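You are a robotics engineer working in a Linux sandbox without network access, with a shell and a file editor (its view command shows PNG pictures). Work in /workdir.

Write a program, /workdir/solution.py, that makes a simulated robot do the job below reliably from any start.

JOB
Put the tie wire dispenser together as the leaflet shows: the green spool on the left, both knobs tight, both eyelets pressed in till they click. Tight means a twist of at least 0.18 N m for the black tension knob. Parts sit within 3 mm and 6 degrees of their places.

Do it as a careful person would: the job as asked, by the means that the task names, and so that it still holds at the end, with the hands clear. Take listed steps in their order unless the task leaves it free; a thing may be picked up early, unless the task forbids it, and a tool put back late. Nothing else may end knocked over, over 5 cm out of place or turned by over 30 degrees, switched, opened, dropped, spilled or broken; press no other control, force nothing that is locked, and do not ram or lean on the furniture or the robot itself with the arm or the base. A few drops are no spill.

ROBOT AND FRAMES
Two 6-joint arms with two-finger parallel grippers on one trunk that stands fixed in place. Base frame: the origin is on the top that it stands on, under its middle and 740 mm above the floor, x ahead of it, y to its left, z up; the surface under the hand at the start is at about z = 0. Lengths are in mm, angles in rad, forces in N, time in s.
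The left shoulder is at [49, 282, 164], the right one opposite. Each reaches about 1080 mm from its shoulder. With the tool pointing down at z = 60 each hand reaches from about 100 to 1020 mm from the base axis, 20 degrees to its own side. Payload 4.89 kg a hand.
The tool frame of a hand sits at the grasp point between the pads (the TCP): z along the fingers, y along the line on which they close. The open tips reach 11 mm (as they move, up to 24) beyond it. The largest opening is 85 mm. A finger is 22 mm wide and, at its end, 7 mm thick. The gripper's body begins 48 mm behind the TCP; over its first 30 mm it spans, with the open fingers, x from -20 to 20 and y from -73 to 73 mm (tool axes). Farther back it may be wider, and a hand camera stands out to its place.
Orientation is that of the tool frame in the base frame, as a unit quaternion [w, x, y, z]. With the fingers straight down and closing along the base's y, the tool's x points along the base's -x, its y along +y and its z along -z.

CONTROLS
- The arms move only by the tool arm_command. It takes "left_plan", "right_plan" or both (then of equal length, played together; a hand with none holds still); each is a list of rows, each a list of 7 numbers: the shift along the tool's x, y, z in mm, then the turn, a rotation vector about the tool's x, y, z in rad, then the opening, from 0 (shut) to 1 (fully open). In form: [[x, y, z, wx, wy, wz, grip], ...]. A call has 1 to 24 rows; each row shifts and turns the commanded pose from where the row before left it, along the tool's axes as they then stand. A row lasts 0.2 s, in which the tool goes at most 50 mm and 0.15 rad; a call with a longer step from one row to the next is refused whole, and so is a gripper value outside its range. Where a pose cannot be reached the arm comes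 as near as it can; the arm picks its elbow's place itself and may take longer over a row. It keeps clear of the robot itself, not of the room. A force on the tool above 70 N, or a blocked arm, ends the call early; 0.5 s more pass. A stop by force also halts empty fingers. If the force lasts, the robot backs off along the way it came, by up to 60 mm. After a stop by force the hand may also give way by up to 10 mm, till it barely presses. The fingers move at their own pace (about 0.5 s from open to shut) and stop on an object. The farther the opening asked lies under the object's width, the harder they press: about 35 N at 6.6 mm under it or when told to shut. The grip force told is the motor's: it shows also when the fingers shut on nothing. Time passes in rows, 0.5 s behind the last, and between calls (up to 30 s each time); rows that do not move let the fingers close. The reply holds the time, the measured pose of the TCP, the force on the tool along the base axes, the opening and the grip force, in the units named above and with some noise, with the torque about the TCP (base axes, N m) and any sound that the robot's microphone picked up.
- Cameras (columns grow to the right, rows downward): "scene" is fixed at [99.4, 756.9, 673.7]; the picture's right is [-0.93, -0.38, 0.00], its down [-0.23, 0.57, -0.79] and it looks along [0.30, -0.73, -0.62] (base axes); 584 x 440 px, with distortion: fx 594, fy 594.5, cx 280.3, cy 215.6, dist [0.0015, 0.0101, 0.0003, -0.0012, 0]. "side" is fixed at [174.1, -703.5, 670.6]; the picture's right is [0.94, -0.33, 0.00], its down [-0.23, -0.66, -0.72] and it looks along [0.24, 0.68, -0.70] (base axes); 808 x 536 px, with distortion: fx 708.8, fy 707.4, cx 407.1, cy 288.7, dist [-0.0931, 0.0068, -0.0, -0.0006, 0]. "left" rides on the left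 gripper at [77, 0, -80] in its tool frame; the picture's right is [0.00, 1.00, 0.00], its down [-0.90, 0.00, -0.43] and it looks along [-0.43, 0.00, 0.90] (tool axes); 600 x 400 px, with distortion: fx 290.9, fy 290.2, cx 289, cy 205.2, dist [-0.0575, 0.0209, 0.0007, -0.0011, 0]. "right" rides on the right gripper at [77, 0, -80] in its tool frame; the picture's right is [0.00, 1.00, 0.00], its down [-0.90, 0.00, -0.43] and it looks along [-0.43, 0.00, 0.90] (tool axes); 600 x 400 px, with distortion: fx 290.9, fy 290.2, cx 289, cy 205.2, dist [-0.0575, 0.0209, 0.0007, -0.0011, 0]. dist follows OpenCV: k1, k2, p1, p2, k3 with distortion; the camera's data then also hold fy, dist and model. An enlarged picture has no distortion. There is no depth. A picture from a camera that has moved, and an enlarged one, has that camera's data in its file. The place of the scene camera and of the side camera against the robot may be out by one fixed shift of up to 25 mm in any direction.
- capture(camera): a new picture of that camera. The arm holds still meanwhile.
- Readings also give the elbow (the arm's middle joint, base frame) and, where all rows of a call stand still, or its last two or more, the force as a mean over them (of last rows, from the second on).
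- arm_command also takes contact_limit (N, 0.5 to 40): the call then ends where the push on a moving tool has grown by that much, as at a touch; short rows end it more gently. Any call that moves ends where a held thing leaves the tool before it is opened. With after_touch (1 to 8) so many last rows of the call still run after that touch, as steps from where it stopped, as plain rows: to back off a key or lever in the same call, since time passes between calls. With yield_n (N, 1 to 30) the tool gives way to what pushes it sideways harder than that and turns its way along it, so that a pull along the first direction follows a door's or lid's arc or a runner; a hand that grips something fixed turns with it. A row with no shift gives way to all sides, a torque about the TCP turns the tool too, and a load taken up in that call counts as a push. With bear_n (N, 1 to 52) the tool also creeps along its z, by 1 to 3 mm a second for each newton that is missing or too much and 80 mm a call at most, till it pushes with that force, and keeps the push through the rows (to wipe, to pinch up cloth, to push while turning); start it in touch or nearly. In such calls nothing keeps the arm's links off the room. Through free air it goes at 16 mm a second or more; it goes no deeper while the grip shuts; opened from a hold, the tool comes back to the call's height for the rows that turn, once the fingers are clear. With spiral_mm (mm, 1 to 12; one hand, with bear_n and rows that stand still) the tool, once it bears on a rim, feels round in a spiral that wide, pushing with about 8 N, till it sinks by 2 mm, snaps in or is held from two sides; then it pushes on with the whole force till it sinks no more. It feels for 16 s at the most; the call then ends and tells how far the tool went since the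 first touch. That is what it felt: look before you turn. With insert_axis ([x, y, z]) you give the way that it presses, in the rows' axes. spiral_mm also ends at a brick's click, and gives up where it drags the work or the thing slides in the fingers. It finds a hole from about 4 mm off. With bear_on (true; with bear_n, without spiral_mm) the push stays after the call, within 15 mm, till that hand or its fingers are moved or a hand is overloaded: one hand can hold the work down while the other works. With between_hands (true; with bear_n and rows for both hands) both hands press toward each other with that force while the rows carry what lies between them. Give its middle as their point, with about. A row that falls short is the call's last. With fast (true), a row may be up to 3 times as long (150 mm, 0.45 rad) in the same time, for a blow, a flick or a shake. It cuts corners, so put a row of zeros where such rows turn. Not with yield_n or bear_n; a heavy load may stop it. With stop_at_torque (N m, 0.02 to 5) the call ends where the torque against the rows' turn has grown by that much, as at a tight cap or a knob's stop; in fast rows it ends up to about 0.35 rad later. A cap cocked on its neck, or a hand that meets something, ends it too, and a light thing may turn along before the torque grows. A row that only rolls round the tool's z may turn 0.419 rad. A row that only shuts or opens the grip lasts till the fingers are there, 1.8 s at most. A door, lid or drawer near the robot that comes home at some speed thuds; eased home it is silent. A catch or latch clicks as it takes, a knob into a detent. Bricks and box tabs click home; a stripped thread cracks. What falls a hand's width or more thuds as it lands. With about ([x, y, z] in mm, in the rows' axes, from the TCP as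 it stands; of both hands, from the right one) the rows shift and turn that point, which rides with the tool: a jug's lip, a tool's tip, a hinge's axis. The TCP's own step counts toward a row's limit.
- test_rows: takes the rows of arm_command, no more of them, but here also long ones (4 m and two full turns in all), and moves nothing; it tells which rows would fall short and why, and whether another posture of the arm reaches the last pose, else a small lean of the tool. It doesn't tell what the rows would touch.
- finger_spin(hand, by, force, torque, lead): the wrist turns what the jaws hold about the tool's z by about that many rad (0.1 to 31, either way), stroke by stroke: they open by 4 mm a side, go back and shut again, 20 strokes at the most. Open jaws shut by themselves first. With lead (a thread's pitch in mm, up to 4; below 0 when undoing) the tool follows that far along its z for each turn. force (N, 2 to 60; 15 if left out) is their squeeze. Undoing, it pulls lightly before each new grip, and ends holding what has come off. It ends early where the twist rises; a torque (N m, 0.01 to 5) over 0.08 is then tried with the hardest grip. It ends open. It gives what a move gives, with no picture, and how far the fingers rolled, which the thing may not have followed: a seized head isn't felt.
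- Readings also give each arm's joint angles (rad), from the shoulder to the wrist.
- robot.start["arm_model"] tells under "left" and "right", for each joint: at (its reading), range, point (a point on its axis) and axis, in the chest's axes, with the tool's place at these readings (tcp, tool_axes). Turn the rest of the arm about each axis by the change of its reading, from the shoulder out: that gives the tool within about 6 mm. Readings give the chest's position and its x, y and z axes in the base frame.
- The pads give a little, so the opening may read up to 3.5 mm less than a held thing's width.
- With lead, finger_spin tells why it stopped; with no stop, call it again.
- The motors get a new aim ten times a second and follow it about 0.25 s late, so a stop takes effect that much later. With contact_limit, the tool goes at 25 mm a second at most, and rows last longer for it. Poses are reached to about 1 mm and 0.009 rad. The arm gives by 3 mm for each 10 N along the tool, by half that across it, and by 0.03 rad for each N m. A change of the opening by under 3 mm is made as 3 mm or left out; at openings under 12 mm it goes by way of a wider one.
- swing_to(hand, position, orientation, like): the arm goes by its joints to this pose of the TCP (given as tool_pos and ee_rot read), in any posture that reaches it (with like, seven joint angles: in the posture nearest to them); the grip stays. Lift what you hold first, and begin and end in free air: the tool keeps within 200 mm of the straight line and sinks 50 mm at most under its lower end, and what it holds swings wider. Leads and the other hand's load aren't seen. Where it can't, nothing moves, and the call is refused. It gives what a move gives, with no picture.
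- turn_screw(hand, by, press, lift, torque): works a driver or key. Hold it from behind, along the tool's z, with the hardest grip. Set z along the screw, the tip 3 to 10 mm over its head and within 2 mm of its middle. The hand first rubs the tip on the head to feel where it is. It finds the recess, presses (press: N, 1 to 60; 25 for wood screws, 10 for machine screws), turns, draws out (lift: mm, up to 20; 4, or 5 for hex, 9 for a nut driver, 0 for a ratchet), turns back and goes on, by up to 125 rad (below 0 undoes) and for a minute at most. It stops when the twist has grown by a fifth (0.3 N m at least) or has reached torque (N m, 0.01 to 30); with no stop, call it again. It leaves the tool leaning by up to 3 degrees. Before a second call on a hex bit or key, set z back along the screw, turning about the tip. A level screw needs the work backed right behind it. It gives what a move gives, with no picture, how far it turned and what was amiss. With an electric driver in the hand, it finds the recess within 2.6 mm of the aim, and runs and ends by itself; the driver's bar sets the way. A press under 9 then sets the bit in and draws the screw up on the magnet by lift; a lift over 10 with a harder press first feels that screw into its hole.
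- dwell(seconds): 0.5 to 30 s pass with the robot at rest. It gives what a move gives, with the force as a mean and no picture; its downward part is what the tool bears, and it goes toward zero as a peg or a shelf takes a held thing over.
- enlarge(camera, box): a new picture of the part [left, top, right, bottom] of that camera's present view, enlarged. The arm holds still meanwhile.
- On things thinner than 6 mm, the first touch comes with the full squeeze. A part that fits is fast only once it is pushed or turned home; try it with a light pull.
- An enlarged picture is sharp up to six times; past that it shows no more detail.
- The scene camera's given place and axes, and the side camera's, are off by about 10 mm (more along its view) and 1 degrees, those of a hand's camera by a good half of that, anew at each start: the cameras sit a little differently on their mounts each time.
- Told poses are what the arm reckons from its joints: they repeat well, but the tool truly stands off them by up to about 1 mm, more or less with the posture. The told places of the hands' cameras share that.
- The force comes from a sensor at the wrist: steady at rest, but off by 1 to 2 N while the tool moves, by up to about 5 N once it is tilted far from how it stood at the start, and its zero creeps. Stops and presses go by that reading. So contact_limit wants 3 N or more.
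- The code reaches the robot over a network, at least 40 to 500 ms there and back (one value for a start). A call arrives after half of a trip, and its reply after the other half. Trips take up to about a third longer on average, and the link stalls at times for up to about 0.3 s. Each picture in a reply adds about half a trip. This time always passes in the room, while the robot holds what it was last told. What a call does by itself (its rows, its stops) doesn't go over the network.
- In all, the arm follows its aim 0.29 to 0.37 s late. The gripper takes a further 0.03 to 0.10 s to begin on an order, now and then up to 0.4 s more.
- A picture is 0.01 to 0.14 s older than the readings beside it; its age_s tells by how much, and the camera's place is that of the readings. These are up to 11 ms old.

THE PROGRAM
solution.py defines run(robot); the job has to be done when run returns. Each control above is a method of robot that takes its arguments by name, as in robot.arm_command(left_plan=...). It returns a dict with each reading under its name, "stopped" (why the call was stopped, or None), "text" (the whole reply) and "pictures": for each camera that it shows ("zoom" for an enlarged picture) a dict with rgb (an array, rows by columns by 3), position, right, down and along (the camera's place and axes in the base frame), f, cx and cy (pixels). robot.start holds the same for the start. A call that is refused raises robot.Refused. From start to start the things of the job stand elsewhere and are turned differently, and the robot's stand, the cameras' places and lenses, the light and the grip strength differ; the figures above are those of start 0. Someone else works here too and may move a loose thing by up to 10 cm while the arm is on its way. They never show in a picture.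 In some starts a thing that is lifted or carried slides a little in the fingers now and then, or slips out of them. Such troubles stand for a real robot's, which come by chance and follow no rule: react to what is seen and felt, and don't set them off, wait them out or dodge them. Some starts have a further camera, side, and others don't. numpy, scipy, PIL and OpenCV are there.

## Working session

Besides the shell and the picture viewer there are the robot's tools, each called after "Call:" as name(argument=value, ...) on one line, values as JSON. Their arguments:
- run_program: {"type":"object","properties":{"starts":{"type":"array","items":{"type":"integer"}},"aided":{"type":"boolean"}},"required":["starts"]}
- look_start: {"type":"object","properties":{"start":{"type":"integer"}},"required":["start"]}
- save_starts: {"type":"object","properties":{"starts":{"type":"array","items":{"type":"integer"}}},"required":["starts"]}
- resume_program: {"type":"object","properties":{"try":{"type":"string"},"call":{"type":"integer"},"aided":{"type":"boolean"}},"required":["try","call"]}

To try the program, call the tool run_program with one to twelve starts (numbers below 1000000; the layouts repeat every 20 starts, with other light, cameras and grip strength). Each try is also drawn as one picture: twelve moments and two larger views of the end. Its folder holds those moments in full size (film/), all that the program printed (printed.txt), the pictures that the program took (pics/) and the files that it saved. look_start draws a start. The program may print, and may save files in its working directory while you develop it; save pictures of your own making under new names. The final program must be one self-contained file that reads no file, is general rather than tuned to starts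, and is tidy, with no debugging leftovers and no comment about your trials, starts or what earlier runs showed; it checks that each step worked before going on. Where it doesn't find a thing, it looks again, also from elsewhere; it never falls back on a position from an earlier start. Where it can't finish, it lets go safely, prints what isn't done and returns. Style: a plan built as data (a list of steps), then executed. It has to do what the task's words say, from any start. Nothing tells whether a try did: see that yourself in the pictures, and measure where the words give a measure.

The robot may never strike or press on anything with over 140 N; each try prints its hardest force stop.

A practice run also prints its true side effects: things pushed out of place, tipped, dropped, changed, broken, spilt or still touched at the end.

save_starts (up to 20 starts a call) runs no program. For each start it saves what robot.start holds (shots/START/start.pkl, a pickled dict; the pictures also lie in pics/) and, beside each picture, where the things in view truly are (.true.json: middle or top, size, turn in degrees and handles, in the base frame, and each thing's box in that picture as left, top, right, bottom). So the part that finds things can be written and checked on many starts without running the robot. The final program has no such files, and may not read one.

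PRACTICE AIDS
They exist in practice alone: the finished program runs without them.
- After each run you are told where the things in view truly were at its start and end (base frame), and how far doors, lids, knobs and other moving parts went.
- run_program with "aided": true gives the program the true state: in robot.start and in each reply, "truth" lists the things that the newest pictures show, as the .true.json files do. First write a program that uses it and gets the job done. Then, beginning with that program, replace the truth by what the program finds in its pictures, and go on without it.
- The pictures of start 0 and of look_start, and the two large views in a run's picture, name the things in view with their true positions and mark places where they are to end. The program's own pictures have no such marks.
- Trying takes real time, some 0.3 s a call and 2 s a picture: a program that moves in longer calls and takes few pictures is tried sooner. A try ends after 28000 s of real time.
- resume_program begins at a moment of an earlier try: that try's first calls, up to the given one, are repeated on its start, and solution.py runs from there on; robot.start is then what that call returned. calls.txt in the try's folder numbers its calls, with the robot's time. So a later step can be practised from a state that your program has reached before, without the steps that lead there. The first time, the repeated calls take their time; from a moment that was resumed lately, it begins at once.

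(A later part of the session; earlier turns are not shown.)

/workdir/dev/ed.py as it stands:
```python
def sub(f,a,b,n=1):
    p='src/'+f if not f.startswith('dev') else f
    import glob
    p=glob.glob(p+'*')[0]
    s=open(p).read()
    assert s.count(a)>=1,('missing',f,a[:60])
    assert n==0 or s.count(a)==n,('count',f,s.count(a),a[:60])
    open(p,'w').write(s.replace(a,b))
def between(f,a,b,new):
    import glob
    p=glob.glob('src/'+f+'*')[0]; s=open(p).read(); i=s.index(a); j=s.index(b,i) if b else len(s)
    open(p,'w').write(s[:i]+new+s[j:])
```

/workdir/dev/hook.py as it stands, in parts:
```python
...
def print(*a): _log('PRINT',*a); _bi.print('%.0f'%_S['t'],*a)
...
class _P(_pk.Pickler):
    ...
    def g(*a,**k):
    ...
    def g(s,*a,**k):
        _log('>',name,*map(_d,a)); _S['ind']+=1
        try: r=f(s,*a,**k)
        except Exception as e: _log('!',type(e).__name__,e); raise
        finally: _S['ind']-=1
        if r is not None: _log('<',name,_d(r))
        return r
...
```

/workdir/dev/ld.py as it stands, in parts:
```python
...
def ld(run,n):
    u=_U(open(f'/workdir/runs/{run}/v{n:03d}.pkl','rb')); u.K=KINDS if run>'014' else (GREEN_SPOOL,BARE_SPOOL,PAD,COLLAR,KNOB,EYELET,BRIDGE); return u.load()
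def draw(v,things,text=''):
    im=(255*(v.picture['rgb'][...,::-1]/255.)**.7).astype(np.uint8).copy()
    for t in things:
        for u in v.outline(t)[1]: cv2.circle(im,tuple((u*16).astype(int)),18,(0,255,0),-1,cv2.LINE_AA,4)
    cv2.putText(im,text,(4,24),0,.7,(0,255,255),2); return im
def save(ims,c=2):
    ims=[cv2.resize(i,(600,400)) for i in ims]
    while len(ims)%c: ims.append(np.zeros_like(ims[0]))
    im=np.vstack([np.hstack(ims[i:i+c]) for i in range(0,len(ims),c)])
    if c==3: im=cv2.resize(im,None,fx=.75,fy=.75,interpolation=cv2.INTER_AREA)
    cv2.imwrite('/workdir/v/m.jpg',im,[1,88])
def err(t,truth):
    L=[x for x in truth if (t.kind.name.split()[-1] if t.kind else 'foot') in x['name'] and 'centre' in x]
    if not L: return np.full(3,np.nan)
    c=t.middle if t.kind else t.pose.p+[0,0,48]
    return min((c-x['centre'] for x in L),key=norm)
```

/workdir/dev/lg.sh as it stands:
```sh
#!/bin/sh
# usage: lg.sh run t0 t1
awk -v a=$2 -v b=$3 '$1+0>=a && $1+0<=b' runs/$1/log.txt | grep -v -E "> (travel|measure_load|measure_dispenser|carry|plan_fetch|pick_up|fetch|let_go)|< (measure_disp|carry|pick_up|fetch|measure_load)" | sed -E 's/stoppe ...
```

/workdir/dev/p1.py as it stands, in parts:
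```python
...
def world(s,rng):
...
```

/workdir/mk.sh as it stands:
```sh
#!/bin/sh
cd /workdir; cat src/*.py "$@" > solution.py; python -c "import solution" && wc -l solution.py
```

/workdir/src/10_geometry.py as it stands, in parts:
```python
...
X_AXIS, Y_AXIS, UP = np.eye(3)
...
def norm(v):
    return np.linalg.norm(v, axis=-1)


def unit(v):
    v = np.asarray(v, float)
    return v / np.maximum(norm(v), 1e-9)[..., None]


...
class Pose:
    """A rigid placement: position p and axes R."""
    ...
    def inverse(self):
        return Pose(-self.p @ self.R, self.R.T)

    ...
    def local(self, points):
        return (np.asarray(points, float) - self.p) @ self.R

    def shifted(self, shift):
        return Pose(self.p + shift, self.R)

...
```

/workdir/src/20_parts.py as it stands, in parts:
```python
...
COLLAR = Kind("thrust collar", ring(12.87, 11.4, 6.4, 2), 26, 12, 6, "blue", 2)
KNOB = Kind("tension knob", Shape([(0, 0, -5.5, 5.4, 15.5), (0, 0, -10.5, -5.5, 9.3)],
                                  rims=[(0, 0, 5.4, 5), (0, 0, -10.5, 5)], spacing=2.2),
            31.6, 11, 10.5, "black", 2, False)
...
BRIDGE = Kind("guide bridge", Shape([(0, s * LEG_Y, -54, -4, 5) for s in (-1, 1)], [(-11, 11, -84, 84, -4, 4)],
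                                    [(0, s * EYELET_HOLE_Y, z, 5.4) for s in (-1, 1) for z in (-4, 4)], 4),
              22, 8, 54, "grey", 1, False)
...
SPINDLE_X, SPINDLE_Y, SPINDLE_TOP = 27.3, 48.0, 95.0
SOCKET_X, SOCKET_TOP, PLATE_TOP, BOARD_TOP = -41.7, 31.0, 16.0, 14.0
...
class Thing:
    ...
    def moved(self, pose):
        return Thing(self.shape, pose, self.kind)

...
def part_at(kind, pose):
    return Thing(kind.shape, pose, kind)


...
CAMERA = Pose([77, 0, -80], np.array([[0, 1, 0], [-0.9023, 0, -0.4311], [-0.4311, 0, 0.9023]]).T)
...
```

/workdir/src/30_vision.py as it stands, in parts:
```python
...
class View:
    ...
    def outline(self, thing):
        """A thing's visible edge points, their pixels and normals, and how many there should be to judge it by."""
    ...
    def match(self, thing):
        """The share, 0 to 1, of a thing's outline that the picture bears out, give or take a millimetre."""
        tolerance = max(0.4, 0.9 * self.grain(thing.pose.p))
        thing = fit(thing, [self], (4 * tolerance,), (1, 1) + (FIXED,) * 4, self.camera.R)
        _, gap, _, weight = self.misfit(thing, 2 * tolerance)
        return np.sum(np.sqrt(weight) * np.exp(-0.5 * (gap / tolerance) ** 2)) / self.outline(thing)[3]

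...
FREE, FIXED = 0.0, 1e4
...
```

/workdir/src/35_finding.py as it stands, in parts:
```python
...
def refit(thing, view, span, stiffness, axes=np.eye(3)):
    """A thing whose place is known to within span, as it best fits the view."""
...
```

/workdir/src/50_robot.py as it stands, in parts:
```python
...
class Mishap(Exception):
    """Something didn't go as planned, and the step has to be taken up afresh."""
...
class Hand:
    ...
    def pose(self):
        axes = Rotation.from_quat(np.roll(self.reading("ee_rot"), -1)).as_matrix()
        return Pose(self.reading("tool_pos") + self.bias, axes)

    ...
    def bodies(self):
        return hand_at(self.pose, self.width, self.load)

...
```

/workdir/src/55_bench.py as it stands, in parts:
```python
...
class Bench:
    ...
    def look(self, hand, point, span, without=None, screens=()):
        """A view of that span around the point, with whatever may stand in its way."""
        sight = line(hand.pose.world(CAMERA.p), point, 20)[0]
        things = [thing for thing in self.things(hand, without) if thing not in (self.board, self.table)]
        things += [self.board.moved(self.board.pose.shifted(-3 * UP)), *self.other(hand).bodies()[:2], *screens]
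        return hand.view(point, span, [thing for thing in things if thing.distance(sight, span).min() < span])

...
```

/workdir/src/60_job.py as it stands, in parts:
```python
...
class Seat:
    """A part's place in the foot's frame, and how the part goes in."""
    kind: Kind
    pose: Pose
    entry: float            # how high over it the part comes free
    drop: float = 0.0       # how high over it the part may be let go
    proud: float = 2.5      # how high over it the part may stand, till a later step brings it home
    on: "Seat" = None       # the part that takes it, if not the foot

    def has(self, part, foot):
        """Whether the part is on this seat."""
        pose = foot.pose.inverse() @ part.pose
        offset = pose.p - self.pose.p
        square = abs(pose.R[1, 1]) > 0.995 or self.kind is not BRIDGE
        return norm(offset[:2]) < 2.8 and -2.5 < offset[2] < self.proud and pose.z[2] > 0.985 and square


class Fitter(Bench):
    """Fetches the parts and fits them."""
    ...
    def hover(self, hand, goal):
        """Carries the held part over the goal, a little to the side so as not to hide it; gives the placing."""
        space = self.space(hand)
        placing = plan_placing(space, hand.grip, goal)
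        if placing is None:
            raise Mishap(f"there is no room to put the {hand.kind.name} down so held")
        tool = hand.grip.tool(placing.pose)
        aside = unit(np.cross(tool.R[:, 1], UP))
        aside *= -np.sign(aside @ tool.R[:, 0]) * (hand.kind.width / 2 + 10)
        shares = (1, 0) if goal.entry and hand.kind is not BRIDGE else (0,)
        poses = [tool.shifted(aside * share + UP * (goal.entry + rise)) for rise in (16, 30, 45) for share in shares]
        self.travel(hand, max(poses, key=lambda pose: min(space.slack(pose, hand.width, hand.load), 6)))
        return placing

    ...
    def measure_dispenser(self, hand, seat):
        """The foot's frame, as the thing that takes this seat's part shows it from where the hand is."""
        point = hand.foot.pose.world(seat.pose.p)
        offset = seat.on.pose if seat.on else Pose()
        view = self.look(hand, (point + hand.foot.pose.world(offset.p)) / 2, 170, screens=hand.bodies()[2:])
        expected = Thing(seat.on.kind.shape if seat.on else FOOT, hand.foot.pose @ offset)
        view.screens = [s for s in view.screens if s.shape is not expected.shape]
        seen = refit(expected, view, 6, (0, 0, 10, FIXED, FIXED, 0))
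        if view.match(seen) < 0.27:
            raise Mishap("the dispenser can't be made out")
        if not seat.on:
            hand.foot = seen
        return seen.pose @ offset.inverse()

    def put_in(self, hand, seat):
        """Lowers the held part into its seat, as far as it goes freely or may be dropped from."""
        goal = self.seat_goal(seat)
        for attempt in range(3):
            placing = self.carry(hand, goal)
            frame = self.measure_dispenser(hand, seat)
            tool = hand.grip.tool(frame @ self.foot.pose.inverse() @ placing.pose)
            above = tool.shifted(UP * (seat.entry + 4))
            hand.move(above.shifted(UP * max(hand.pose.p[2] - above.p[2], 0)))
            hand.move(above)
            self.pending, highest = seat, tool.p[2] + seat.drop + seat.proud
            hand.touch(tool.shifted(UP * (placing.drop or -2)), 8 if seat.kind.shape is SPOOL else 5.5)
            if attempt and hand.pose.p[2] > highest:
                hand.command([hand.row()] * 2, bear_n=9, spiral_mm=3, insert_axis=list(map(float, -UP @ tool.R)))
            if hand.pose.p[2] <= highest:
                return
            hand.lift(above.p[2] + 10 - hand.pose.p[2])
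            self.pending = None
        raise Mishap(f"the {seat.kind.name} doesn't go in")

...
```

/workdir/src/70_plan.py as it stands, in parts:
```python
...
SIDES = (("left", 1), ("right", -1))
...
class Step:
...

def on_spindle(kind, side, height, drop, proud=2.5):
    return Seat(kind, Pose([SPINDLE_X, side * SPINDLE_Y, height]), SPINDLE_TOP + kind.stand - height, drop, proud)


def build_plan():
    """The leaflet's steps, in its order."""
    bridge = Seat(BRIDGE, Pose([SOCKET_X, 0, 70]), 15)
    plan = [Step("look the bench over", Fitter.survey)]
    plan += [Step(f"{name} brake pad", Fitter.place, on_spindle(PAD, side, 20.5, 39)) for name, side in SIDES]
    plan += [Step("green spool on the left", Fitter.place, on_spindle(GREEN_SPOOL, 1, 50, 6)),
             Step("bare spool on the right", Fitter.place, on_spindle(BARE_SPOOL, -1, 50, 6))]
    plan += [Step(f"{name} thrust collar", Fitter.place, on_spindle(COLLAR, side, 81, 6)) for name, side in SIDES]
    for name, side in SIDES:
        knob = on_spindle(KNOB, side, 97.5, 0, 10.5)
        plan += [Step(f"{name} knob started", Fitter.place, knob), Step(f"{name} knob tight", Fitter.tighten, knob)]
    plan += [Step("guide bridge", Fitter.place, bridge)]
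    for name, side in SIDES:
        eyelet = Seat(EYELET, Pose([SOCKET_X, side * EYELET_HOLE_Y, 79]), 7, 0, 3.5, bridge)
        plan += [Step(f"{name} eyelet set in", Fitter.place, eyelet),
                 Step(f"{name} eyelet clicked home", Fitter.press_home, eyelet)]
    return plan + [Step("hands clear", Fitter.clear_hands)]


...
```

View /workdir/v/m.jpg

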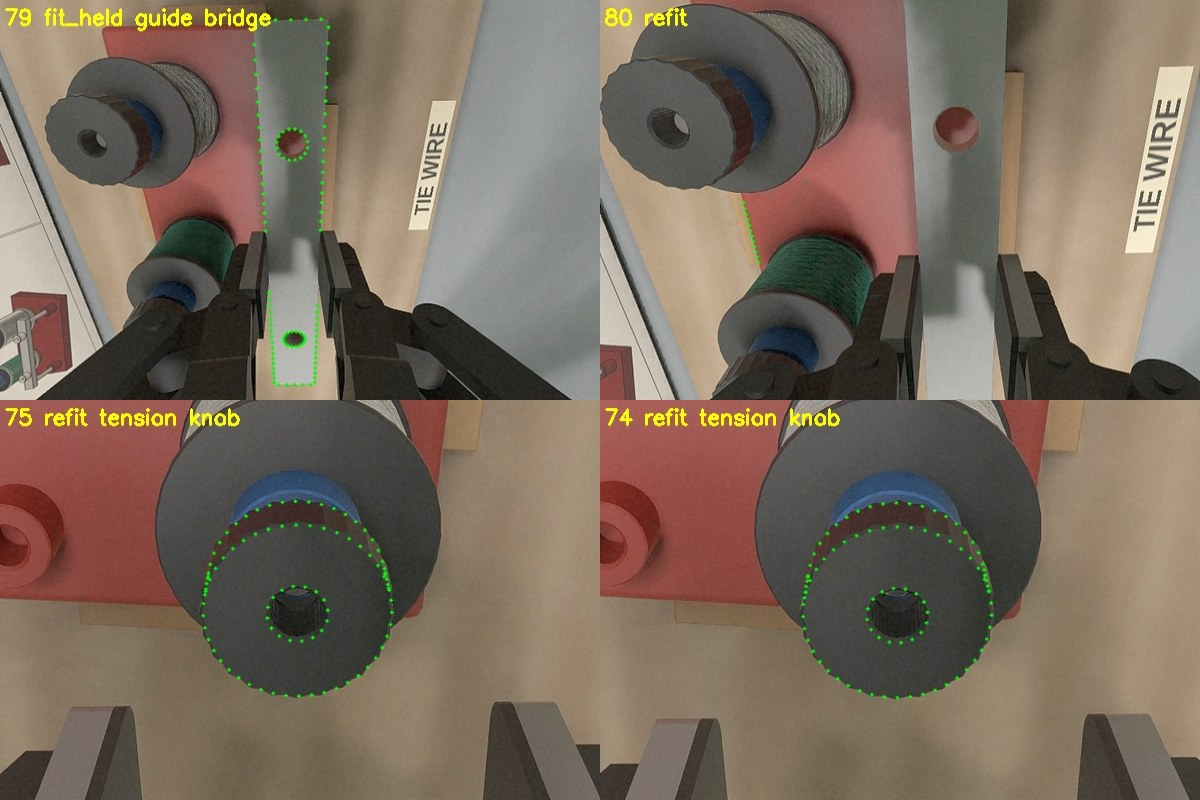

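```bash
cd /workdir && for r in 0 2 8 13; do echo; grep -E "refit <thing|calibrate" runs/015_start$r/log.txt | head -13 | sed -E 's/ z\[[^]]*\]//g; s/ +/ /g' | awk '{$1="";print}' | sed -E 's/<thing [^>]*> -> //' | cut -c1-70 | tr '\n' ';'; done; cat > dev/b1.py <<'EOF'
exec(open('dev/ld.py').read())
name,a,k,r,T=ld('015_start0',80)
v=a[1]; foot=a[0]; tool0=v.tool
def info(dx,dz,span,aimat):
    tool=tool0.shifted([dx,0,dz])
    cam=tool@CAMERA
    v.camera=cam
    half=np.clip(290.9*span/cam.local(foot.pose.world(aimat))[2]/400,1/6,1); 
    seen=cam.local(foot.pose.world(aimat)); ray=seen[:2]/seen[2]; size=np.array([600,400.]); hb=size/2*half
    mid=np.clip(ray*290.9+[289,205],hb,size-hb)
    z=v.size[0]/(2*hb[0]); v.f=290.9*z; v.middle=(np.array([289,205])-(mid-hb))*z
    base=[s for s in S0 if s.kind not in (BRIDGE,) and norm(s.pose.p-tool0.p)>1]
    held=[s.moved(s.pose.shifted([dx,0,dz])) for s in S0 if s.kind is BRIDGE or norm(s.pose.p-tool0.p)<=1]
    v.screens=base+held
    pts,px,n,due=v.outline(foot)
    x=cam.local(pts); g=np.column_stack([n,-np.sum(n*x[:,:2],1)/x[:,2]])@cam.R.T*v.f/x[:,2:]
    c=foot.pose.world([SOCKET_X,0,0]); J=np.column_stack([g[:,:2],np.cross(pts-c,g)[:,2]/72])
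    C=np.linalg.inv(J.T@J+1e-9*np.eye(3))
    return len(pts),round(len(pts)/due,2),np.sqrt(np.diag(C))*z*10
S0=list(v.screens); print([(s.kind and s.kind.name,s.pose.p) for s in S0],v.size, tool0.p, tool0.R)
for dx in (0,-25,-35,-50,-70,-90):
  for dz in (0,30,60):
    print(dx,dz,info(dx,dz,260,[SOCKET_X,0,30]))
EOF
python dev/b1.py
```

```text
 #001 calibrate <thing [374.1 30.9 14.1]> m 0.78 0.78 0.70 0.82 [ 1.5 ; #002 calibrate <thing [374.9 29.9 14.2]> m 0.75 0.79 0.75 0.79 [-0.4 ; #024 refit <thing [374.2 30.8 13.8]> m 0.73 0.2s; #030 refit <thing [374.3 30.3 13.7]> m 0.81 0.1s; #032 refit <thing [374.5 30.7 13.8]> m 0.80 0.1s; #038 refit <thing [374.4 30.7 13.8]> m 0.72 0.2s; #044 refit <thing [374.4 30.6 13.7]> m 0.77 0.1s; #050 refit <thing [375.2 31.3 13.8]> m 0.37 0.1s; #056 refit <thing [374.3 30.7 13.7]> m 0.64 0.2s; #066 refit <thing [375.8 30.3 14.3]> m 0.40 0.2s; #073 refit <thing [376.9 29.3 14.3]> m 0.43 0.2s; #080 refit <thing [374.8 29.4 14.3]> m 0.04 0.1s; #086 refit <thing [374.5 29.4 14.3]> m 0.04 0.1s;
 #001 calibrate <thing [324.7 -70.2 14.3]> m 0.75 0.82 0.75 0.76 [ 6.2; #002 calibrate <thing [324.6 -70.3 14.5]> m 0.72 0.76 0.72 0.81 [-1.4; #019 refit <thing [324.2 -69.2 14.3]> m 0.74 0.1s; #025 refit <thing [325.6 -69.4 14.3]> m 0.73 0.1s; #027 refit <thing [325.9 -69.5 14.3]> m 0.73 0.1s; #033 refit <thing [324.7 -68.8 14.2]> m 0.72 0.2s; #045 refit <thing [325.9 -69.5 14.3]> m 0.74 0.2s; #051 refit <thing [324.3 -69.1 14.5]> m 0.72 0.2s; #057 refit <thing [325.7 -69.5 14.4]> m 0.66 0.1s; #067 refit <thing [325.1 -69.9 14.7]> m 0.46 0.2s; #078 refit <thing [325.7 -70.4 14.8]> m 0.43 0.2s; #097 refit <thing [324.5 -70.2 14.5]> m 0.06 0.2s; #103 refit <thing [289.9 -71.4 84.9]> m 0.23 0.1s;
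 #001 calibrate <thing [375.1 30.3 13.9]> m 0.78 0.76 0.73 0.79 [-4.4 ; #002 calibrate <thing [375.4 30.6 13.8]> m 0.77 0.71 0.69 0.72 [ 2.9 ; #021 refit <thing [375.3 29.9 13.8]> m 0.78 0.2s; #027 refit <thing [374.6 30.2 13.6]> m 0.78 0.1s; #035 refit <thing [375.5 30.7 13.6]> m 0.68 0.2s; #042 refit <thing [375.5 30.1 13.6]> m 0.76 0.2s; #048 refit <thing [374.6 29.7 13.7]> m 0.77 0.1s; #054 refit <thing [375.3 30.2 13.8]> m 0.76 0.1s; #060 refit <thing [374.7 29.9 13.7]> m 0.64 0.1s; #070 refit <thing [376.3 31.1 13.8]> m 0.42 0.2s; #077 refit <thing [376.4 30.3 13.8]> m 0.43 0.2s; #086 refit <thing [374.7 29.4 13.8]> m 0.17 0.1s; #092 refit <thing [374.6 29.8 13.8]> m 0.14 0.2s;
 #001 calibrate <thing [325.3 -21.3 13.6]> m 0.74 0.74 0.74 0.73 [6.8 ; #002 calibrate <thing [324.3 -20.5 14.3]> m 0.75 0.80 0.69 0.78 [-0.9; #018 refit <thing [325.3 -21.2 13.8]> m 0.73 0.1s; #024 refit <thing [325.1 -21.3 13.8]> m 0.76 0.1s; #030 refit <thing [325.4 -21.2 13.8]> m 0.69 0.2s; #036 refit <thing [325.3 -21.7 13.8]> m 0.70 0.2s; #042 refit <thing [325.4 -21.2 13.8]> m 0.56 0.2s; #054 refit <thing [324.5 -20. 14.4]> m 0.63 0.2s; #064 refit <thing [325. -20.1 14.6]> m 0.46 0.2s; #075 refit <thing [326. -20.8 14.5]> m 0.40 0.2s; #082 refit <thing [323.9 -20.8 14.5]> m 0.04 0.1s; #088 refit <thing [323.8 -20.8 14.5]> m 0.04 0.1s; #094 refit <thing [323.9 -20.8 14.5]> m 0.04 0.1s;[(None, array([332.68,  30.76, 134.9 ])), ('brake pad', array([404.75,  77.02,  34.78])), ('brake pad', array([403.62, -18.98,  34.77])), ('green spool', array([404.76,  77.01,  64.28])), ('bare spool', array([403.62, -18.98,  64.27])), ('thrust collar', array([404.76,  77.01,  95.28])), ('thrust collar', array([403.63, -18.98,  95.27])), ('tension knob', array([404.76,  77.01, 111.78])), ('tension knob',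 array([403.63, -18.98, 111.77])), (None, array([374.5 ,  30.42,  11.  ])), ('guide bridge', array([332.12,  31.06, 113.5 ]))] [600 396] [332.68  30.76 134.9 ] [[-0.01 -1.    0.  ]
 [-1.    0.01 -0.01]
 [ 0.01 -0.   -1.  ]]
0 0 (71, np.float64(0.18), array([1.61, 0.92, 1.07]))
0 30 (54, np.float64(0.14), array([1.81, 1.88, 1.78]))
0 60 (55, np.float64(0.14), array([1.93, 2.21, 2.05]))
-25 0 (110, np.float64(0.25), array([1.23, 0.68, 0.92]))
-25 30 (91, np.float64(0.2), array([1.51, 0.96, 1.18]))
-25 60 (107, np.float64(0.24), array([1.47, 1.15, 1.26]))
-35 0 (127, np.float64(0.29), array([1.15, 0.65, 0.91]))
-35 30 (124, np.float64(0.28), array([1.32, 0.81, 1.08]))
-35 60 (155, np.float64(0.34), array([1.2 , 0.86, 1.01]))
-50 0 (181, np.float64(0.44), array([0.85, 0.58, 0.79]))
-50 30 (212, np.float64(0.47), array([0.81, 0.67, 0.78]))
-50 60 (241, np.float64(0.53), array([0.8 , 0.75, 0.79]))
-70 0 (180, np.float64(0.46), array([0.85, 0.56, 0.88]))
-70 30 (257, np.float64(0.59), array([0.72, 0.61, 0.7 ]))
-70 60 (296, np.float64(0.64), array([0.73, 0.67, 0.71]))
-90 0 (202, np.float64(0.63), array([0.79, 0.55, 0.86]))
-90 30 (273, np.float64(0.68), array([0.69, 0.59, 0.7 ]))
-90 60 (316, np.float64(0.7), array([0.72, 0.65, 0.69]))
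```

```bash
cd /workdir && cat > dev/b2.py <<'EOF'
exec(open('dev/ld.py').read())
ims=[]
for run,ns in (('015_start0',(66,73)),('015_start2',(67,78)),('015_start8',(70,77)),('015_start13',(64,75))):
  for n in ns:
    name,a,k,r,T=ld(run,n); v=a[1]
    cs=[s for s in v.screens if s.kind is COLLAR]; c=min(cs,key=lambda s:norm(s.pose.p-v.tool.p))
    old=list(v.screens); v.screens=[s for s in old if s.kind is not COLLAR]
    seen=refit(c,v,6,(0,0,10,FIXED,FIXED,0))
    side=np.sign(a[0].pose.local(c.pose.p)[1])
    held=ld(run,n-1)[3]
    print(run,n,'collar',seen.pose.p,'m %.2f'%v.match(seen),'foot says',r.pose.world([SPINDLE_X,side*48,81]),'err collar',err(seen,T),'err held',err(held,T))
    ims.append(draw(v,[seen],str(n)))
save(ims[:6],3)
EOF
python dev/b2.py; for r in 0 2 8 13; do grep -A3 "> start_thread" runs/015_start$r/log.txt | grep -E "c[0-9]+ " | sed -E 's/ +/ /g' | cut -c1-110 | awk 'NR%3==0'; done
```

```text
015_start0 66 collar [402.98  77.83  95.22] m 0.83 foot says [403.61  77.98  95.28] err collar [ 0.98 -0.17  0.22] err held [ 0.88 -0.4  -0.2 ]
015_start0 73 collar [402.71 -18.41  95.29] m 0.84 foot says [403.63 -18.98  95.27] err collar [ 0.71 -0.41  0.29] err held [-0.14 -0.52 -1.14]
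015_start2 67 collar [352.58 -23.    95.51] m 0.75 foot says [352.76 -22.18  95.74] err collar [ 0.58 -1.    0.51] err held [ 0.03 -0.56  0.33]
015_start2 78 collar [ 352.45 -118.49   95.76] m 0.75 foot says [ 352.77 -118.58   95.82] err collar [ 0.45 -0.49  0.76] err held [-0.1  -0.05 -0.04]
015_start8 70 collar [403.3   78.22  94.8 ] m 0.78 foot says [403.56  79.08  94.78] err collar [ 1.3   0.22 -0.2 ] err held [ 0.45  0.02 -0.55]
015_start8 77 collar [402.65 -17.62  94.81] m 0.72 foot says [403.77 -17.71  94.78] err collar [ 0.65 -0.62 -0.19] err held [ 0.25 -0.42 -1.03]
015_start13 64 collar [352.68  27.44  95.42] m 0.79 foot says [352.73  27.62  95.56] err collar [ 0.68 -0.56  0.42] err held [-0.48 -0.52 -0.61]
015_start13 75 collar [352.81 -68.75  95.57] m 0.79 foot says [352.79 -69.12  95.54] err collar [-0.19 -0.75  0.57] err held [-0.04 -0.27 -0.07]
 330.1 c263 R 5 {'bear_n': 4.5} [402.3 79.4 137.5] F [-1.7 4.9 4.7] Tz 0.040 w 30.8 g 31.2 j6 1.98 
 457.4 c323 R 5 {'bear_n': 4.5} [402.4 -17.6 137.4] F [-0.7 4.3 3. ] Tz 0.050 w 31.2 g 28.3 j6 2.11 
 505.0 c286 R 5 {'bear_n': 4.5} [352. -21.4 137.8] F [1.1 3.2 2.4] Tz 0.030 w 30.7 g 32.4 j6 2.12 
 707.7 c372 R 5 {'bear_n': 4.5} [ 351.9 -117.1 137.1] F [-0.5 3. 2.6] Tz 0.030 w 30.7 g 32.5 j6 1.94 
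 446.0 c284 R 5 {'bear_n': 4.5} [402.3 78.6 137.6] F [-1.4 2.1 5. ] Tz 0.040 w 32.0 g 21.8 j6 1.87 
 594.6 c347 R 5 {'bear_n': 4.5} [402.2 -15.9 137.1] F [ 1.1 10.3 3.4] Tz 0.040 w 30.8 g 21.2 j6 2.00 
 346.4 c276 R 5 {'bear_n': 4.5} [351.1 28.7 137.3] F [-2.6 4.5 4.1] Tz 0.040 w 32.0 g 19.2 j6 2.09 
 515.7 c364 R 5 {'bear_n': 4.5} [351.3 -67.9 137.1] F [0.7 2.8 2.3] Tz 0.060 w 31.6 g 18.9 j6 1.93 
```

View /workdir/v/m.jpg

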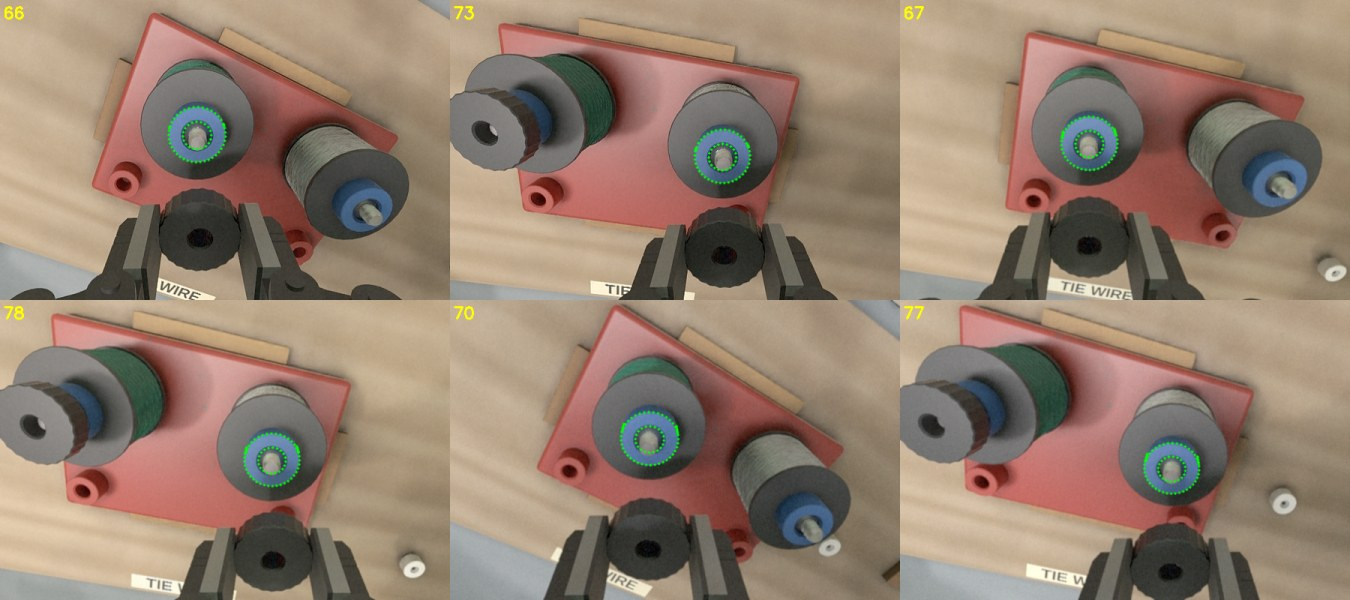

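```bash
cd /workdir && python - <<'EOF'
import cv2,numpy as np
ims=[cv2.resize(cv2.imread(f'runs/015_start0/v{n:03d}.jpg'),None,fx=1.25,fy=1.25,interpolation=cv2.INTER_CUBIC) for n in (73,50)]
h=min(i.shape[0] for i in ims)
cv2.imwrite('v/m.jpg',np.hstack([i[:h] for i in ims]),[1,92])
EOF
```

```text
(no output)
```

View /workdir/v/m.jpg

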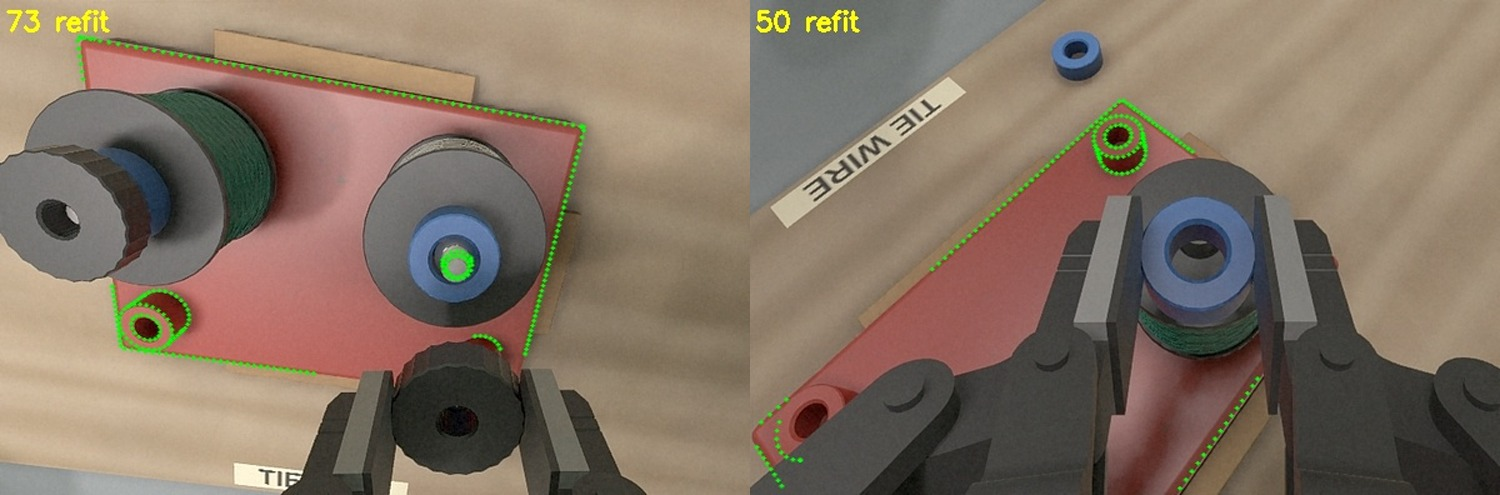

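```bash
cd /workdir && cat > /tmp/e.py <<'EOF'
exec(open('dev/ed.py').read())
between('60','        aside = unit(np.cross(tool.R[:, 1], UP))','        poses = [tool.shifted(aside * share','''        if hand.kind is BRIDGE:
            aside = self.foot.pose.R @ [-70, 0, 30]
        else:
            aside = unit(np.cross(tool.R[:, 1], UP))
            aside *= -np.sign(aside @ tool.R[:, 0]) * (hand.kind.width / 2 + 10)
        shares = (1, 0.6, 0) if goal.entry else (0,)
''')
sub('60','''for rise in (16, 30, 45) for share in shares]''','''for share in shares for rise in (16, 30, 45)]''')
between('60','        point = hand.foot.pose.world(seat.pose.p)\n        offset','    def put_in(','''        offset = seat.on.pose if seat.on else Pose()
        expected = part_at(seat.on.kind, hand.foot.pose @ offset) if seat.on else hand.foot
        span = 260 if seat.kind is BRIDGE else min(170, 5 * expected.shape.radius)
        view = self.look(hand, hand.foot.pose.world((seat.pose.p + offset.p) / 2), span, screens=hand.bodies()[2:])
        view.screens = [screen for screen in view.screens if screen.shape is not expected.shape]
        seen = refit(expected, view, 6, (0, 0, 10, FIXED, FIXED, 0))
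        if view.match(seen) < 0.27:
            raise Mishap("the dispenser can't be made out")
        if view.match(seen) > 0.55 and not seat.on:
            hand.foot = seen
        return seen.pose @ offset.inverse()

''')
between('70','def on_spindle(','def build_plan','''def on_spindle(kind, side, height, drop):
    return Seat(kind, Pose([SPINDLE_X, side * SPINDLE_Y, height]), SPINDLE_TOP + kind.stand - height, drop)


''')
between('70','    plan += [Step(f"{name} thrust collar"','        plan += [Step(f"{name} knob started"','''    collars = {side: on_spindle(COLLAR, side, 81, 6) for _, side in SIDES}
    plan += [Step(f"{name} thrust collar", Fitter.place, collars[side]) for name, side in SIDES]
    for name, side in SIDES:
        knob = replace(on_spindle(KNOB, side, 97.5, 0), proud=10.5, on=collars[side])
''')
sub('60','''# the part that takes it, if not the foot''','''# the part that it is aimed by, if not the foot''')
EOF
python /tmp/e.py; cat > dev/lim.py <<'EOF'
_LIMIT=1600
ATTEMPTS=3
EOF
./mk.sh dev/hook.py dev/lim.py; dev/lg.sh 015_start2 195 330 170 | grep -v -E " c[0-9]+ " | head -60
```

```text
2060 solution.py
 200.2 > find_seated left <seat brake pad -48>
 200.2 #028 refit <brake pad [352.6 -117.8 34.8]> -> <brake pad [351.4 -117.6 34.9]> m 0.94 err [-0.6 0.4 -0.1] tilt 0/0 0.0s
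 200.2 < find_seated <brake pad [351.4 -117.6 34.9]>
 200.2 > place <seat green spool +48>
 200.2 > inspect left <green spool [411.1 282.2 45.6]>
 205.1 #029 recognise <green spool [411.1 282.2 45.6]> -> None 0.3s
 210.2 #030 recognise <green spool [411.1 282.2 45.6]> -> <green spool [411.6 283.8 39.9]> m 0.84 0.77 err [-0.4 -0.2 0.9] tilt 0/0 1.0s
 210.2 < inspect <green spool [411.9 284.3 39.2]>
 210.2 < plan_fetch <pick left <top tau 0 held [0. 0. 18.1] z[0. 0. -1.]> open 73 <goal [352.4 -22.5 64.4]> cost 0.0>
 210.2 > grasp left <green spool [411.9 284.3 39.2]> <top tau 0 held [0. 0. 18.1] z[0. 0. -1.]> 72.80 <green spool [411.9 284.3 39.2]>
 216.0 #031 refit <green spool [411.9 284.3 39.2]> -> <green spool [411.9 284.6 39.2]> m 0.85 err [-0.2 0.6 0.2] tilt 0/0 0.0s
 225.7 > put_in left <seat green spool +48>
 225.7 > hover left <goal [352.4 -22.5 64.4]>
 229.5 < hover <placing [352.4 -22.5 64.4] drop 0>
 229.5 #032 fit_held <green spool [377.2 -50.5 149.6]> -> <green spool [377.1 -50.1 149.6] z[0.001 -0.004 1. ]> m 0.83 err [0. 0.9 -0.4] tilt 0/0 0.3s
 229.5 #033 refit <thing [325.9 -69.5 14.3]> -> <thing [324.7 -68.8 14.2]> m 0.72 0.2s
 242.6 > find_seated left <seat green spool +48>
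 242.6 #034 refit <green spool [352.5 -21.1 64.2]> -> <green spool [352.1 -20.7 65.5]> m 0.85 err [0. 1.3 1.5] tilt 0/0 0.1s
 242.6 < find_seated <green spool [352.1 -20.7 65.5]>
 242.6 > place <seat bare spool -48>
 242.6 > inspect left <bare spool [420. 105.2 43.5]>
 246.0 #035 recognise <bare spool [420. 105.2 43.5]> -> <bare spool [421.4 105.6 41.9]> m 0.91 err [-0.6 0.6 2.9] tilt 0/0 0.4s
 251.1 #036 recognise <bare spool [421.4 105.6 41.9]> -> <bare spool [421.5 105.1 39.6] z[0.007 -0.004 1. ]> m 0.88 0.76 err [-0.5 0.1 0.6] tilt 0/0 1.3s
 251.1 < inspect <bare spool [421.7 105.2 39.4] z[0.007 -0.004 1. ]>
 251.1 < plan_fetch <pick left <top tau 0 held [0. 0. 18.1] z[0. 0. -1.]> open 73 <goal [351.6 -118.5 64.4]> cost 0.0>
 251.1 > grasp left <bare spool [421.7 105.2 39.4] z[0.007 -0.004 1. ]> <top tau 0 held [0. 0. 18.1] z[0. 0. -1.]> 72.80 <bare spool [421.7 105.2 39.4] z[0.007 -0.004 1. 
 256.9 #037 refit <bare spool [421.7 105.2 39.4] z[0.007 -0.004 1. ]> -> <bare spool [423.5 93.9 39.4] z[0.007 -0.004 1. ]> m 0.03 err [3.4 -106.1 0.4] tilt 0/0 0.1s
 256.9 ! Mishap the bare spool has been moved
 256.9 ! Mishap the bare spool has been moved
 256.9 ! Mishap the bare spool has been moved
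 256.9 ! Mishap the bare spool has been moved
 256.9 PRINT bare spool on the right: the bare spool has been moved
 256.9 > recover
 262.8 > place <seat bare spool -48>
 262.8 > inspect left <bare spool [421.7 105.2 39.4] z[0.007 -0.004 1. ]>
 264.8 #038 recognise <bare spool [421.7 105.2 39.4]> -> None 0.4s
 270.6 #039 recognise <bare spool [421.7 105.2 39.4]> -> None 1.2s
 270.6 ! Mishap the bare spool isn't where it was seen
 270.6 ! Mishap the bare spool isn't where it was seen
 270.6 ! Mishap the bare spool isn't where it was seen
 270.6 PRINT bare spool on the right: the bare spool isn't where it was seen
 270.6 > recover
 276.9 > place <seat bare spool -48>
 276.9 > search [bare spool]
 276.9 > overlook 0
 285.2 #040 recognise <bare spool [422.5 199. 22. ]> -> <bare spool [418.7 198.7 43.5]> m 0.84 err [-1.3 -1.3 4.5] tilt 0/0 0.4s
 285.2 > inspect left <bare spool [418.7 198.7 43.5]>
 296.0 #041 recognise <bare spool [418.7 198.7 43.5]> -> None 0.3s
 301.0 #042 recognise <bare spool [418.7 198.7 43.5]> -> <bare spool [419.2 199.4 39.9]> m 0.84 0.78 err [-0.8 -0.6 0.9] tilt 0/0 0.9s
 301.0 < inspect <bare spool [419.5 199.8 39.2]>
 301.0 < plan_fetch <pick left <top tau 0 held [0. 0. 18.1] z[0. 0. -1.]> open 73 <goal [351.6 -118.5 64.4]> cost 0.0>
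 301.0 > grasp left <bare spool [419.5 199.8 39.2]> <top tau 0 held [0. 0. 18.1] z[0. 0. -1.]> 72.80 <bare spool [419.5 199.8 39.2]>
 306.7 #043 refit <bare spool [419.5 199.8 39.2]> -> <bare spool [419.5 200. 39.2]> m 0.85 err [-0.5 -0. 0.2] tilt 0/0 0.0s
 316.4 > put_in left <seat bare spool -48>
 316.4 > hover left <goal [351.6 -118.5 64.4]>
 320.5 < hover <placing [351.6 -118.5 64.4] drop 0>
 320.5 #044 fit_held <bare spool [376.4 -146.6 150.1] z[-0.001 -0.002 1. ]> -> <bare spool [376.5 -145.6 150.7]> m 0.86 err [-0.5 0.4 0.7] tilt 0/0 0.3s
 320.5 #045 refit <thing [324.7 -68.8 14.2]> -> <thing [325.9 -69.5 14.3]> m 0.74 0.2s
```

```bash
cd /workdir && dev/lg.sh 015_start2 800 940 190 | grep -v -E " c[0-9]+ [LR] [0-9]+ \[" | head -70
```

```text
 811.3 < draw_tight True
 814.6 > place <seat guide bridge +0>
 814.6 > inspect right <guide bridge [422.1 -325. 93.4] z[-0.368 0.013 0.93 ]>
 818.1 #081 recognise <guide bridge [415.2 -313.6 65. ] z[0.006 0.139 0.99 ]> -> None 0.6s
 824.2 #082 recognise <guide bridge [433.6 -318.3 65. ] z[0.006 0.139 0.99 ]> -> None 1.8s
 824.2 ! Mishap the guide bridge isn't where it was seen
 824.2 ! Mishap the guide bridge isn't where it was seen
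 824.2 ! Mishap the guide bridge isn't where it was seen
 824.2 PRINT guide bridge: the guide bridge isn't where it was seen
 824.2 > recover
 829.2 > place <seat guide bridge +0>
 829.2 > search [guide bridge]
 829.2 > overlook 0
 835.6 #083 recognise <guide bridge [314.4 -597.4 65. ] z[-0.139 0.006 0.99 ]> -> None 0.5s
 835.6 #084 recognise <guide bridge [468.9 -238.8 65. ] z[-0.003 -0.14 0.99 ]> -> <guide bridge [477.8 -224.2 59.1] z[0.911 0.009 0.413]> m 0.69 err [19. 176.6 22.8] tilt 66/56 0.9s
 835.6 > inspect right <guide bridge [477.8 -224.2 59.1] z[0.911 0.009 0.413]>
 848.6 #085 recognise <guide bridge [476.8 -224.8 65. ] z[0.003 -0.14 0.99 ]> -> None 0.7s
 853.9 #086 recognise <guide bridge [473.5 -221.8 65. ] z[0.003 -0.14 0.99 ]> -> None 1.9s
 853.9 ! Mishap the guide bridge isn't where it was seen
 853.9 ! Mishap the guide bridge isn't where it was seen
 853.9 ! Mishap the guide bridge isn't where it was seen
 853.9 PRINT guide bridge: the guide bridge isn't where it was seen
 853.9 > recover
 859.1 > place <seat guide bridge +0>
 859.1 > search [guide bridge]
 859.1 > overlook 0
 866.2 #087 recognise <guide bridge [462.9 61.7 65. ] z[-0.003 -0.14 0.99 ]> -> None 0.8s
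 866.2 #088 recognise <guide bridge [376.4 -598.8 65. ] z[-0.139 0.009 0.99 ]> -> None 0.7s
 866.2 #089 recognise <guide bridge [112.6 -315.7 65. ] z[0.035 0.135 0.99 ]> -> None 0.9s
 866.2 #090 recognise <guide bridge [394.5 -415. 65. ] z[-0.113 0.082 0.99 ]> -> <guide bridge [421.2 -418.6 52.7] z[-0.407 -0.747 0.526]> m 0.75 err [-4.6 1.1 13.5] tilt 58/56 0.9s
 866.2 > inspect right <guide bridge [421.2 -418.6 52.7] z[-0.407 -0.747 0.526]>
 882.2 #091 recognise <guide bridge [421.3 -418.6 65. ] z[-0.114 0.081 0.99 ]> -> <guide bridge [425.5 -418.9 39.6] z[-0.42 -0.718 0.555]> m 0.79 err [0. 0. -0.3] tilt 56/56 0.5s
 887.0 #092 recognise <guide bridge [407.1 -408.6 65. ] z[-0.113 0.081 0.99 ]> -> <guide bridge [425.6 -419.1 39.9] z[-0.421 -0.72 0.552]> m 0.79 0.81 err [0.1 -0.1 0.1] tilt 56/56 1.6s
 887.0 < inspect <guide bridge [424.6 -418.5 41.3] z[-0.421 -0.72 0.552]>
 887.0 < plan_fetch <pick right <side tau 0 held [25. -0. 16.2] z[-0. -1. -0.]> open 26 OTHER cost 4.0>
 887.0 > grasp right <guide bridge [424.6 -418.5 41.3] z[-0.421 -0.72 0.552]> <side tau 0 held [25. -0. 16.2] z[-0. -1. -0.]> 26 <guide bridge [424.6 -418.5 41.3] z[-0.421 -0.72 0.552]>
 893.2 #093 refit <guide bridge [424.6 -418.5 41.3] z[-0.421 -0.72 0.552]> -> <guide bridge [424.6 -417.7 41.3] z[-0.422 -0.719 0.552]> m 0.83 err [-0.9 1.3 1.5] tilt 56/56 0.1s
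 897.5 c462 R 5 {'CL': 6.0} [451.9 -425.1 52.1] F [0.7 -0.6 1. ] Tz -0.090 w 25.5 g 0.1 j6 0.58 
 901.1 c464 R 6 {'CL': 6.5} [452. -425.5 77.2] F [-0.1 -0.7 -1.1] Tz -0.050 w 8.1 g 36.7 j6 0.58 
 901.1 > pass_bridge right
 907.3 #094 fit_held <guide bridge [300. -149.8 250.7] z[-0.181 0.683 0.708]> -> <guide bridge [300.7 -150.2 250.3] z[-0.18 0.683 0.708]> m 0.54 err [1.2 -0.2 0.6] tilt 45/45 0.4s
 907.3 > grasp left <guide bridge [300.5 -150. 250.3] z[-0.178 0.682 0.71 ]> <top tau 0 held [-25. 0. 20.] z[0. 0. -1.]> 40
 915.0 #095 refit <guide bridge [300.5 -150. 250.3] z[-0.178 0.682 0.71 ]> -> <guide bridge [298.9 -149.7 249.7] z[-0.178 0.682 0.71 ]> m 0.91 err [-0.6 0.3 -0. ] tilt 45/45 0.1s
 919.3 c472 L 5 {'CL': 6.0} [320.8 -130.4 264.3] F [2.2 -1.4 -0.1] Tz -0.120 w 40.0 g 0.0 j6 -2.00 
 934.3 < pass_bridge left
 934.3 > put_in left <seat guide bridge +0>
 934.3 > hover left <goal [283. -69.9 84.4]>
 939.0 < hover <placing [283. -69.9 84.4] drop 0>
 939.0 #096 fit_held <guide bridge [283.7 -70.3 116.1] z[-0.001 0.007 1. ]> -> <guide bridge [283.5 -71.2 115.8] z[-0.002 0.008 1. ]> m 0.92 err [-0.5 0.6 -0.2] tilt 0/1 0.5s
 939.0 #097 refit <thing [325.7 -69.5 14.4]> -> <thing [324.5 -70.2 14.5]> m 0.06 0.2s
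 939.0 ! Mishap the dispenser can't be made out
 939.0 ! Mishap the dispenser can't be made out
 939.0 ! Mishap the dispenser can't be made out
 939.0 PRINT guide bridge: the dispenser can't be made out
 939.0 PRINT SKIPPING guide bridge
 939.0 > recover
```

```bash
cd /workdir && grep -E "recognise <guide bridge" runs/015_start2/log.txt | head -3 | cut -c1-220; dev/lg.sh 015_start8 195 213 190 | tail -12;  dev/lg.sh 015_start13 222 262 190 | grep -v "! Mis"; dev/lg.sh 015_start8 835 850 190 | tail -8
```

```text
  70.0    #010 recognise <guide bridge [ 448.7 -325.    65. ] z[0.004 0.139 0.99 ]> -> <guide bridge [ 422.1 -325.    93.4] z[-0.368  0.013  0.93 ]> m 0.71 err [-3.7 75.6 43.2] tilt 22/56  0.8s
 818.1     #081 recognise <guide bridge [ 415.2 -313.6   65. ] z[0.006 0.139 0.99 ]> -> None  0.6s
 824.2     #082 recognise <guide bridge [ 433.6 -318.3   65. ] z[0.006 0.139 0.99 ]> -> None  1.8s
 206.8 c135 L 17 {'CL': 8} [403.8 77.2 144.5] F [-2.8 -3. -3.6] w 53.6 g 20.3 j6 -0.01 STOP4 touch
 208.7 c136 L 5 {'CL': 12} [403.3 78.9 163.4] F [-2. 1.2 -3.9] Tz -0.060 w 53.6 g 19.9 j6 -0.00 
 208.7 > hover left <goal [402.5 78.5 63.8]>
 211.5 c138 L 6 [435.2 59.7 166. ] F [-2.7 1.4 -3. ] Tz -0.070 w 53.6 g 20.1 j6 0.01 
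 211.5 < hover <placing [402.5 78.5 63.8] drop 0>
 211.5 #036 fit_held <green spool [433.5 61.2 150.4] z[0.001 -0.012 1. ]> -> None 0.2s
 211.5 ! Mishap the green spool can't be made out in the fingers
 211.5 ! Mishap the green spool can't be made out in the fingers
 211.5 ! Mishap the green spool can't be made out in the fingers
 211.5 ! Mishap the green spool can't be made out in the fingers
 211.5 PRINT green spool on the left: the green spool can't be made out in the fingers
 211.5 > recover
 224.4 c178 L 7 [183.9 29.2 123.7] F [0.3 0. -0.1] w 85.2 g 0.1 j6 0.46 
 224.4 #045 recognise <thrust collar [218.4 7.8 20.6]> -> <thrust collar [218.3 7.6 19.8]> m 0.95 0.93 err [0.3 -1.4 -0.2] tilt 0/0 0.8s
 224.4 < inspect <thrust collar [218.3 7.7 19.9]>
 224.4 < plan_fetch <pick left <top tau 0 held [0. 0. 19.3] z[0. 0. -1.]> open 44 <goal [352. -69. 95.]> cost 0.0>
 224.4 > grasp left <thrust collar [218.3 7.7 19.9]> <top tau 0 held [0. 0. 19.3] z[0. 0. -1.]> 44 <thrust collar [218.3 7.7 19.9]>
 227.3 c181 L 4 [218.2 8.5 98.8] F [0.2 0.1 0.7] w 44.0 g 0.0 j6 0.24 
 227.3 #046 refit <thrust collar [218.3 7.7 19.9]> -> <thrust collar [218.2 7.8 19.9]> m 0.96 err [0.2 -1.2 -0.1] tilt 0/0 0.0s
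 228.6 c183 L 2 [218.5 8.4 65.5] F [0.2 0.3 1.1] w 44.0 g 0.0 j6 0.24 
 230.5 c184 L 6 {'CL': 6.0} [217.9 9.3 40. ] F [0.2 -0.2 0.8] w 44.0 g 0.0 j6 0.24 
 231.5 c185 L 1 [218. 9.3 40. ] F [0.1 0.3 0.6] w 16.0 g 0.0 j6 0.24 
 232.6 c186 L 1 [217.9 9.3 39.9] F [0.2 0.2 0.6] w 44.0 g 0.0 j6 0.24 
 234.1 c187 L 4 [217.9 8.7 99.6] F [-0.1 0.3 0.2] w 44.0 g 0.1 j6 0.24 
 234.1 PRINT right thrust collar: the fingers missed the thrust collar
 234.1 > recover
 235.2 c188 L 1 [217.9 8.7 99.5] F [0.1 0.4 -0.2] w 54.1 g 0.1 j6 0.24 
 237.4 c189 L 8 [217.8 8.9 200.3] F [0.1 0. 0.3] w 54.1 g 0.0 j6 0.24 
 238.3 c190 R 1 [369.6 -559.5 400.3] F [-0.1 -0.4 -0.4] w 85.2 g 0.1 j6 -0.83 
 238.3 > place <seat thrust collar -48>
 238.3 > inspect left <thrust collar [218.3 7.7 19.9]>
 239.9 c192 L 3 [206.8 15.3 129.2] F [-0.1 0.3 0.8] w 85.2 g 0.1 j6 0.38 
 239.9 #047 recognise <thrust collar [218.3 7.7 19.9]> -> None 0.3s
 244.2 c195 L 14 [224.6 19.8 128.9] F [-0.2 0.3 0.4] w 85.2 g 0.0 j6 -1.23 
 244.2 #048 recognise <thrust collar [218.3 7.7 19.9]> -> None 0.7s
 244.2 PRINT right thrust collar: the thrust collar isn't where it was seen
 244.2 > recover
 245.9 c197 L 1 [224.5 19.8 128.8] F [-0.3 0.3 0.4] w 85.2 g 0.1 j6 -1.23 
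 247.8 c198 L 6 [224.6 20.2 200.5] F [0.3 0.2 -0.1] w 85.2 g 0.1 j6 -1.23 
 248.6 c199 R 1 [369.6 -559.5 400.3] F [-0.1 -0.3 -0.8] w 85.2 g 0.1 j6 -0.83 
 248.6 > place <seat thrust collar -48>
 248.6 > search [thrust collar]
 248.6 > overlook 0
 253.3 c201 L 18 [318.8 269.8 423.9] F [-0.6 -0.4 0.7] w 85.2 g 0.1 j6 0.05 
 255.8 c203 R 8 [318.9 -310.7 423.7] F [-0.6 -0.2 0. ] w 85.2 g 0.0 j6 -0.08 
 255.8 #049 recognise <thrust collar [211. -63.5 22. ]> -> <thrust collar [211.8 -64.4 20.6]> m 0.85 err [2.8 -0.4 0.6] tilt 0/0 0.3s
 255.8 > inspect right <thrust collar [211.8 -64.4 20.6]>
 259.7 c210 L 9 [369.9 561.2 400.6] F [-0.5 0.1 0.6] w 85.2 g 0.1 j6 -0.83 
 848.6 ! Mishap the guide bridge is no longer in the left hand
 848.6 ! Mishap the guide bridge is no longer in the left hand
 848.6 ! Mishap the guide bridge is no longer in the left hand
 848.6 ! Mishap the guide bridge is no longer in the left hand
 848.6 PRINT guide bridge: the guide bridge is no longer in the left hand
 848.6 PRINT SKIPPING guide bridge
 848.6 > recover
 849.8 c468 L 1 [375.6 230.1 191.2] F [-0.1 0.4 -0.3] w 0.0 g 17.5 j6 -0.09 
```

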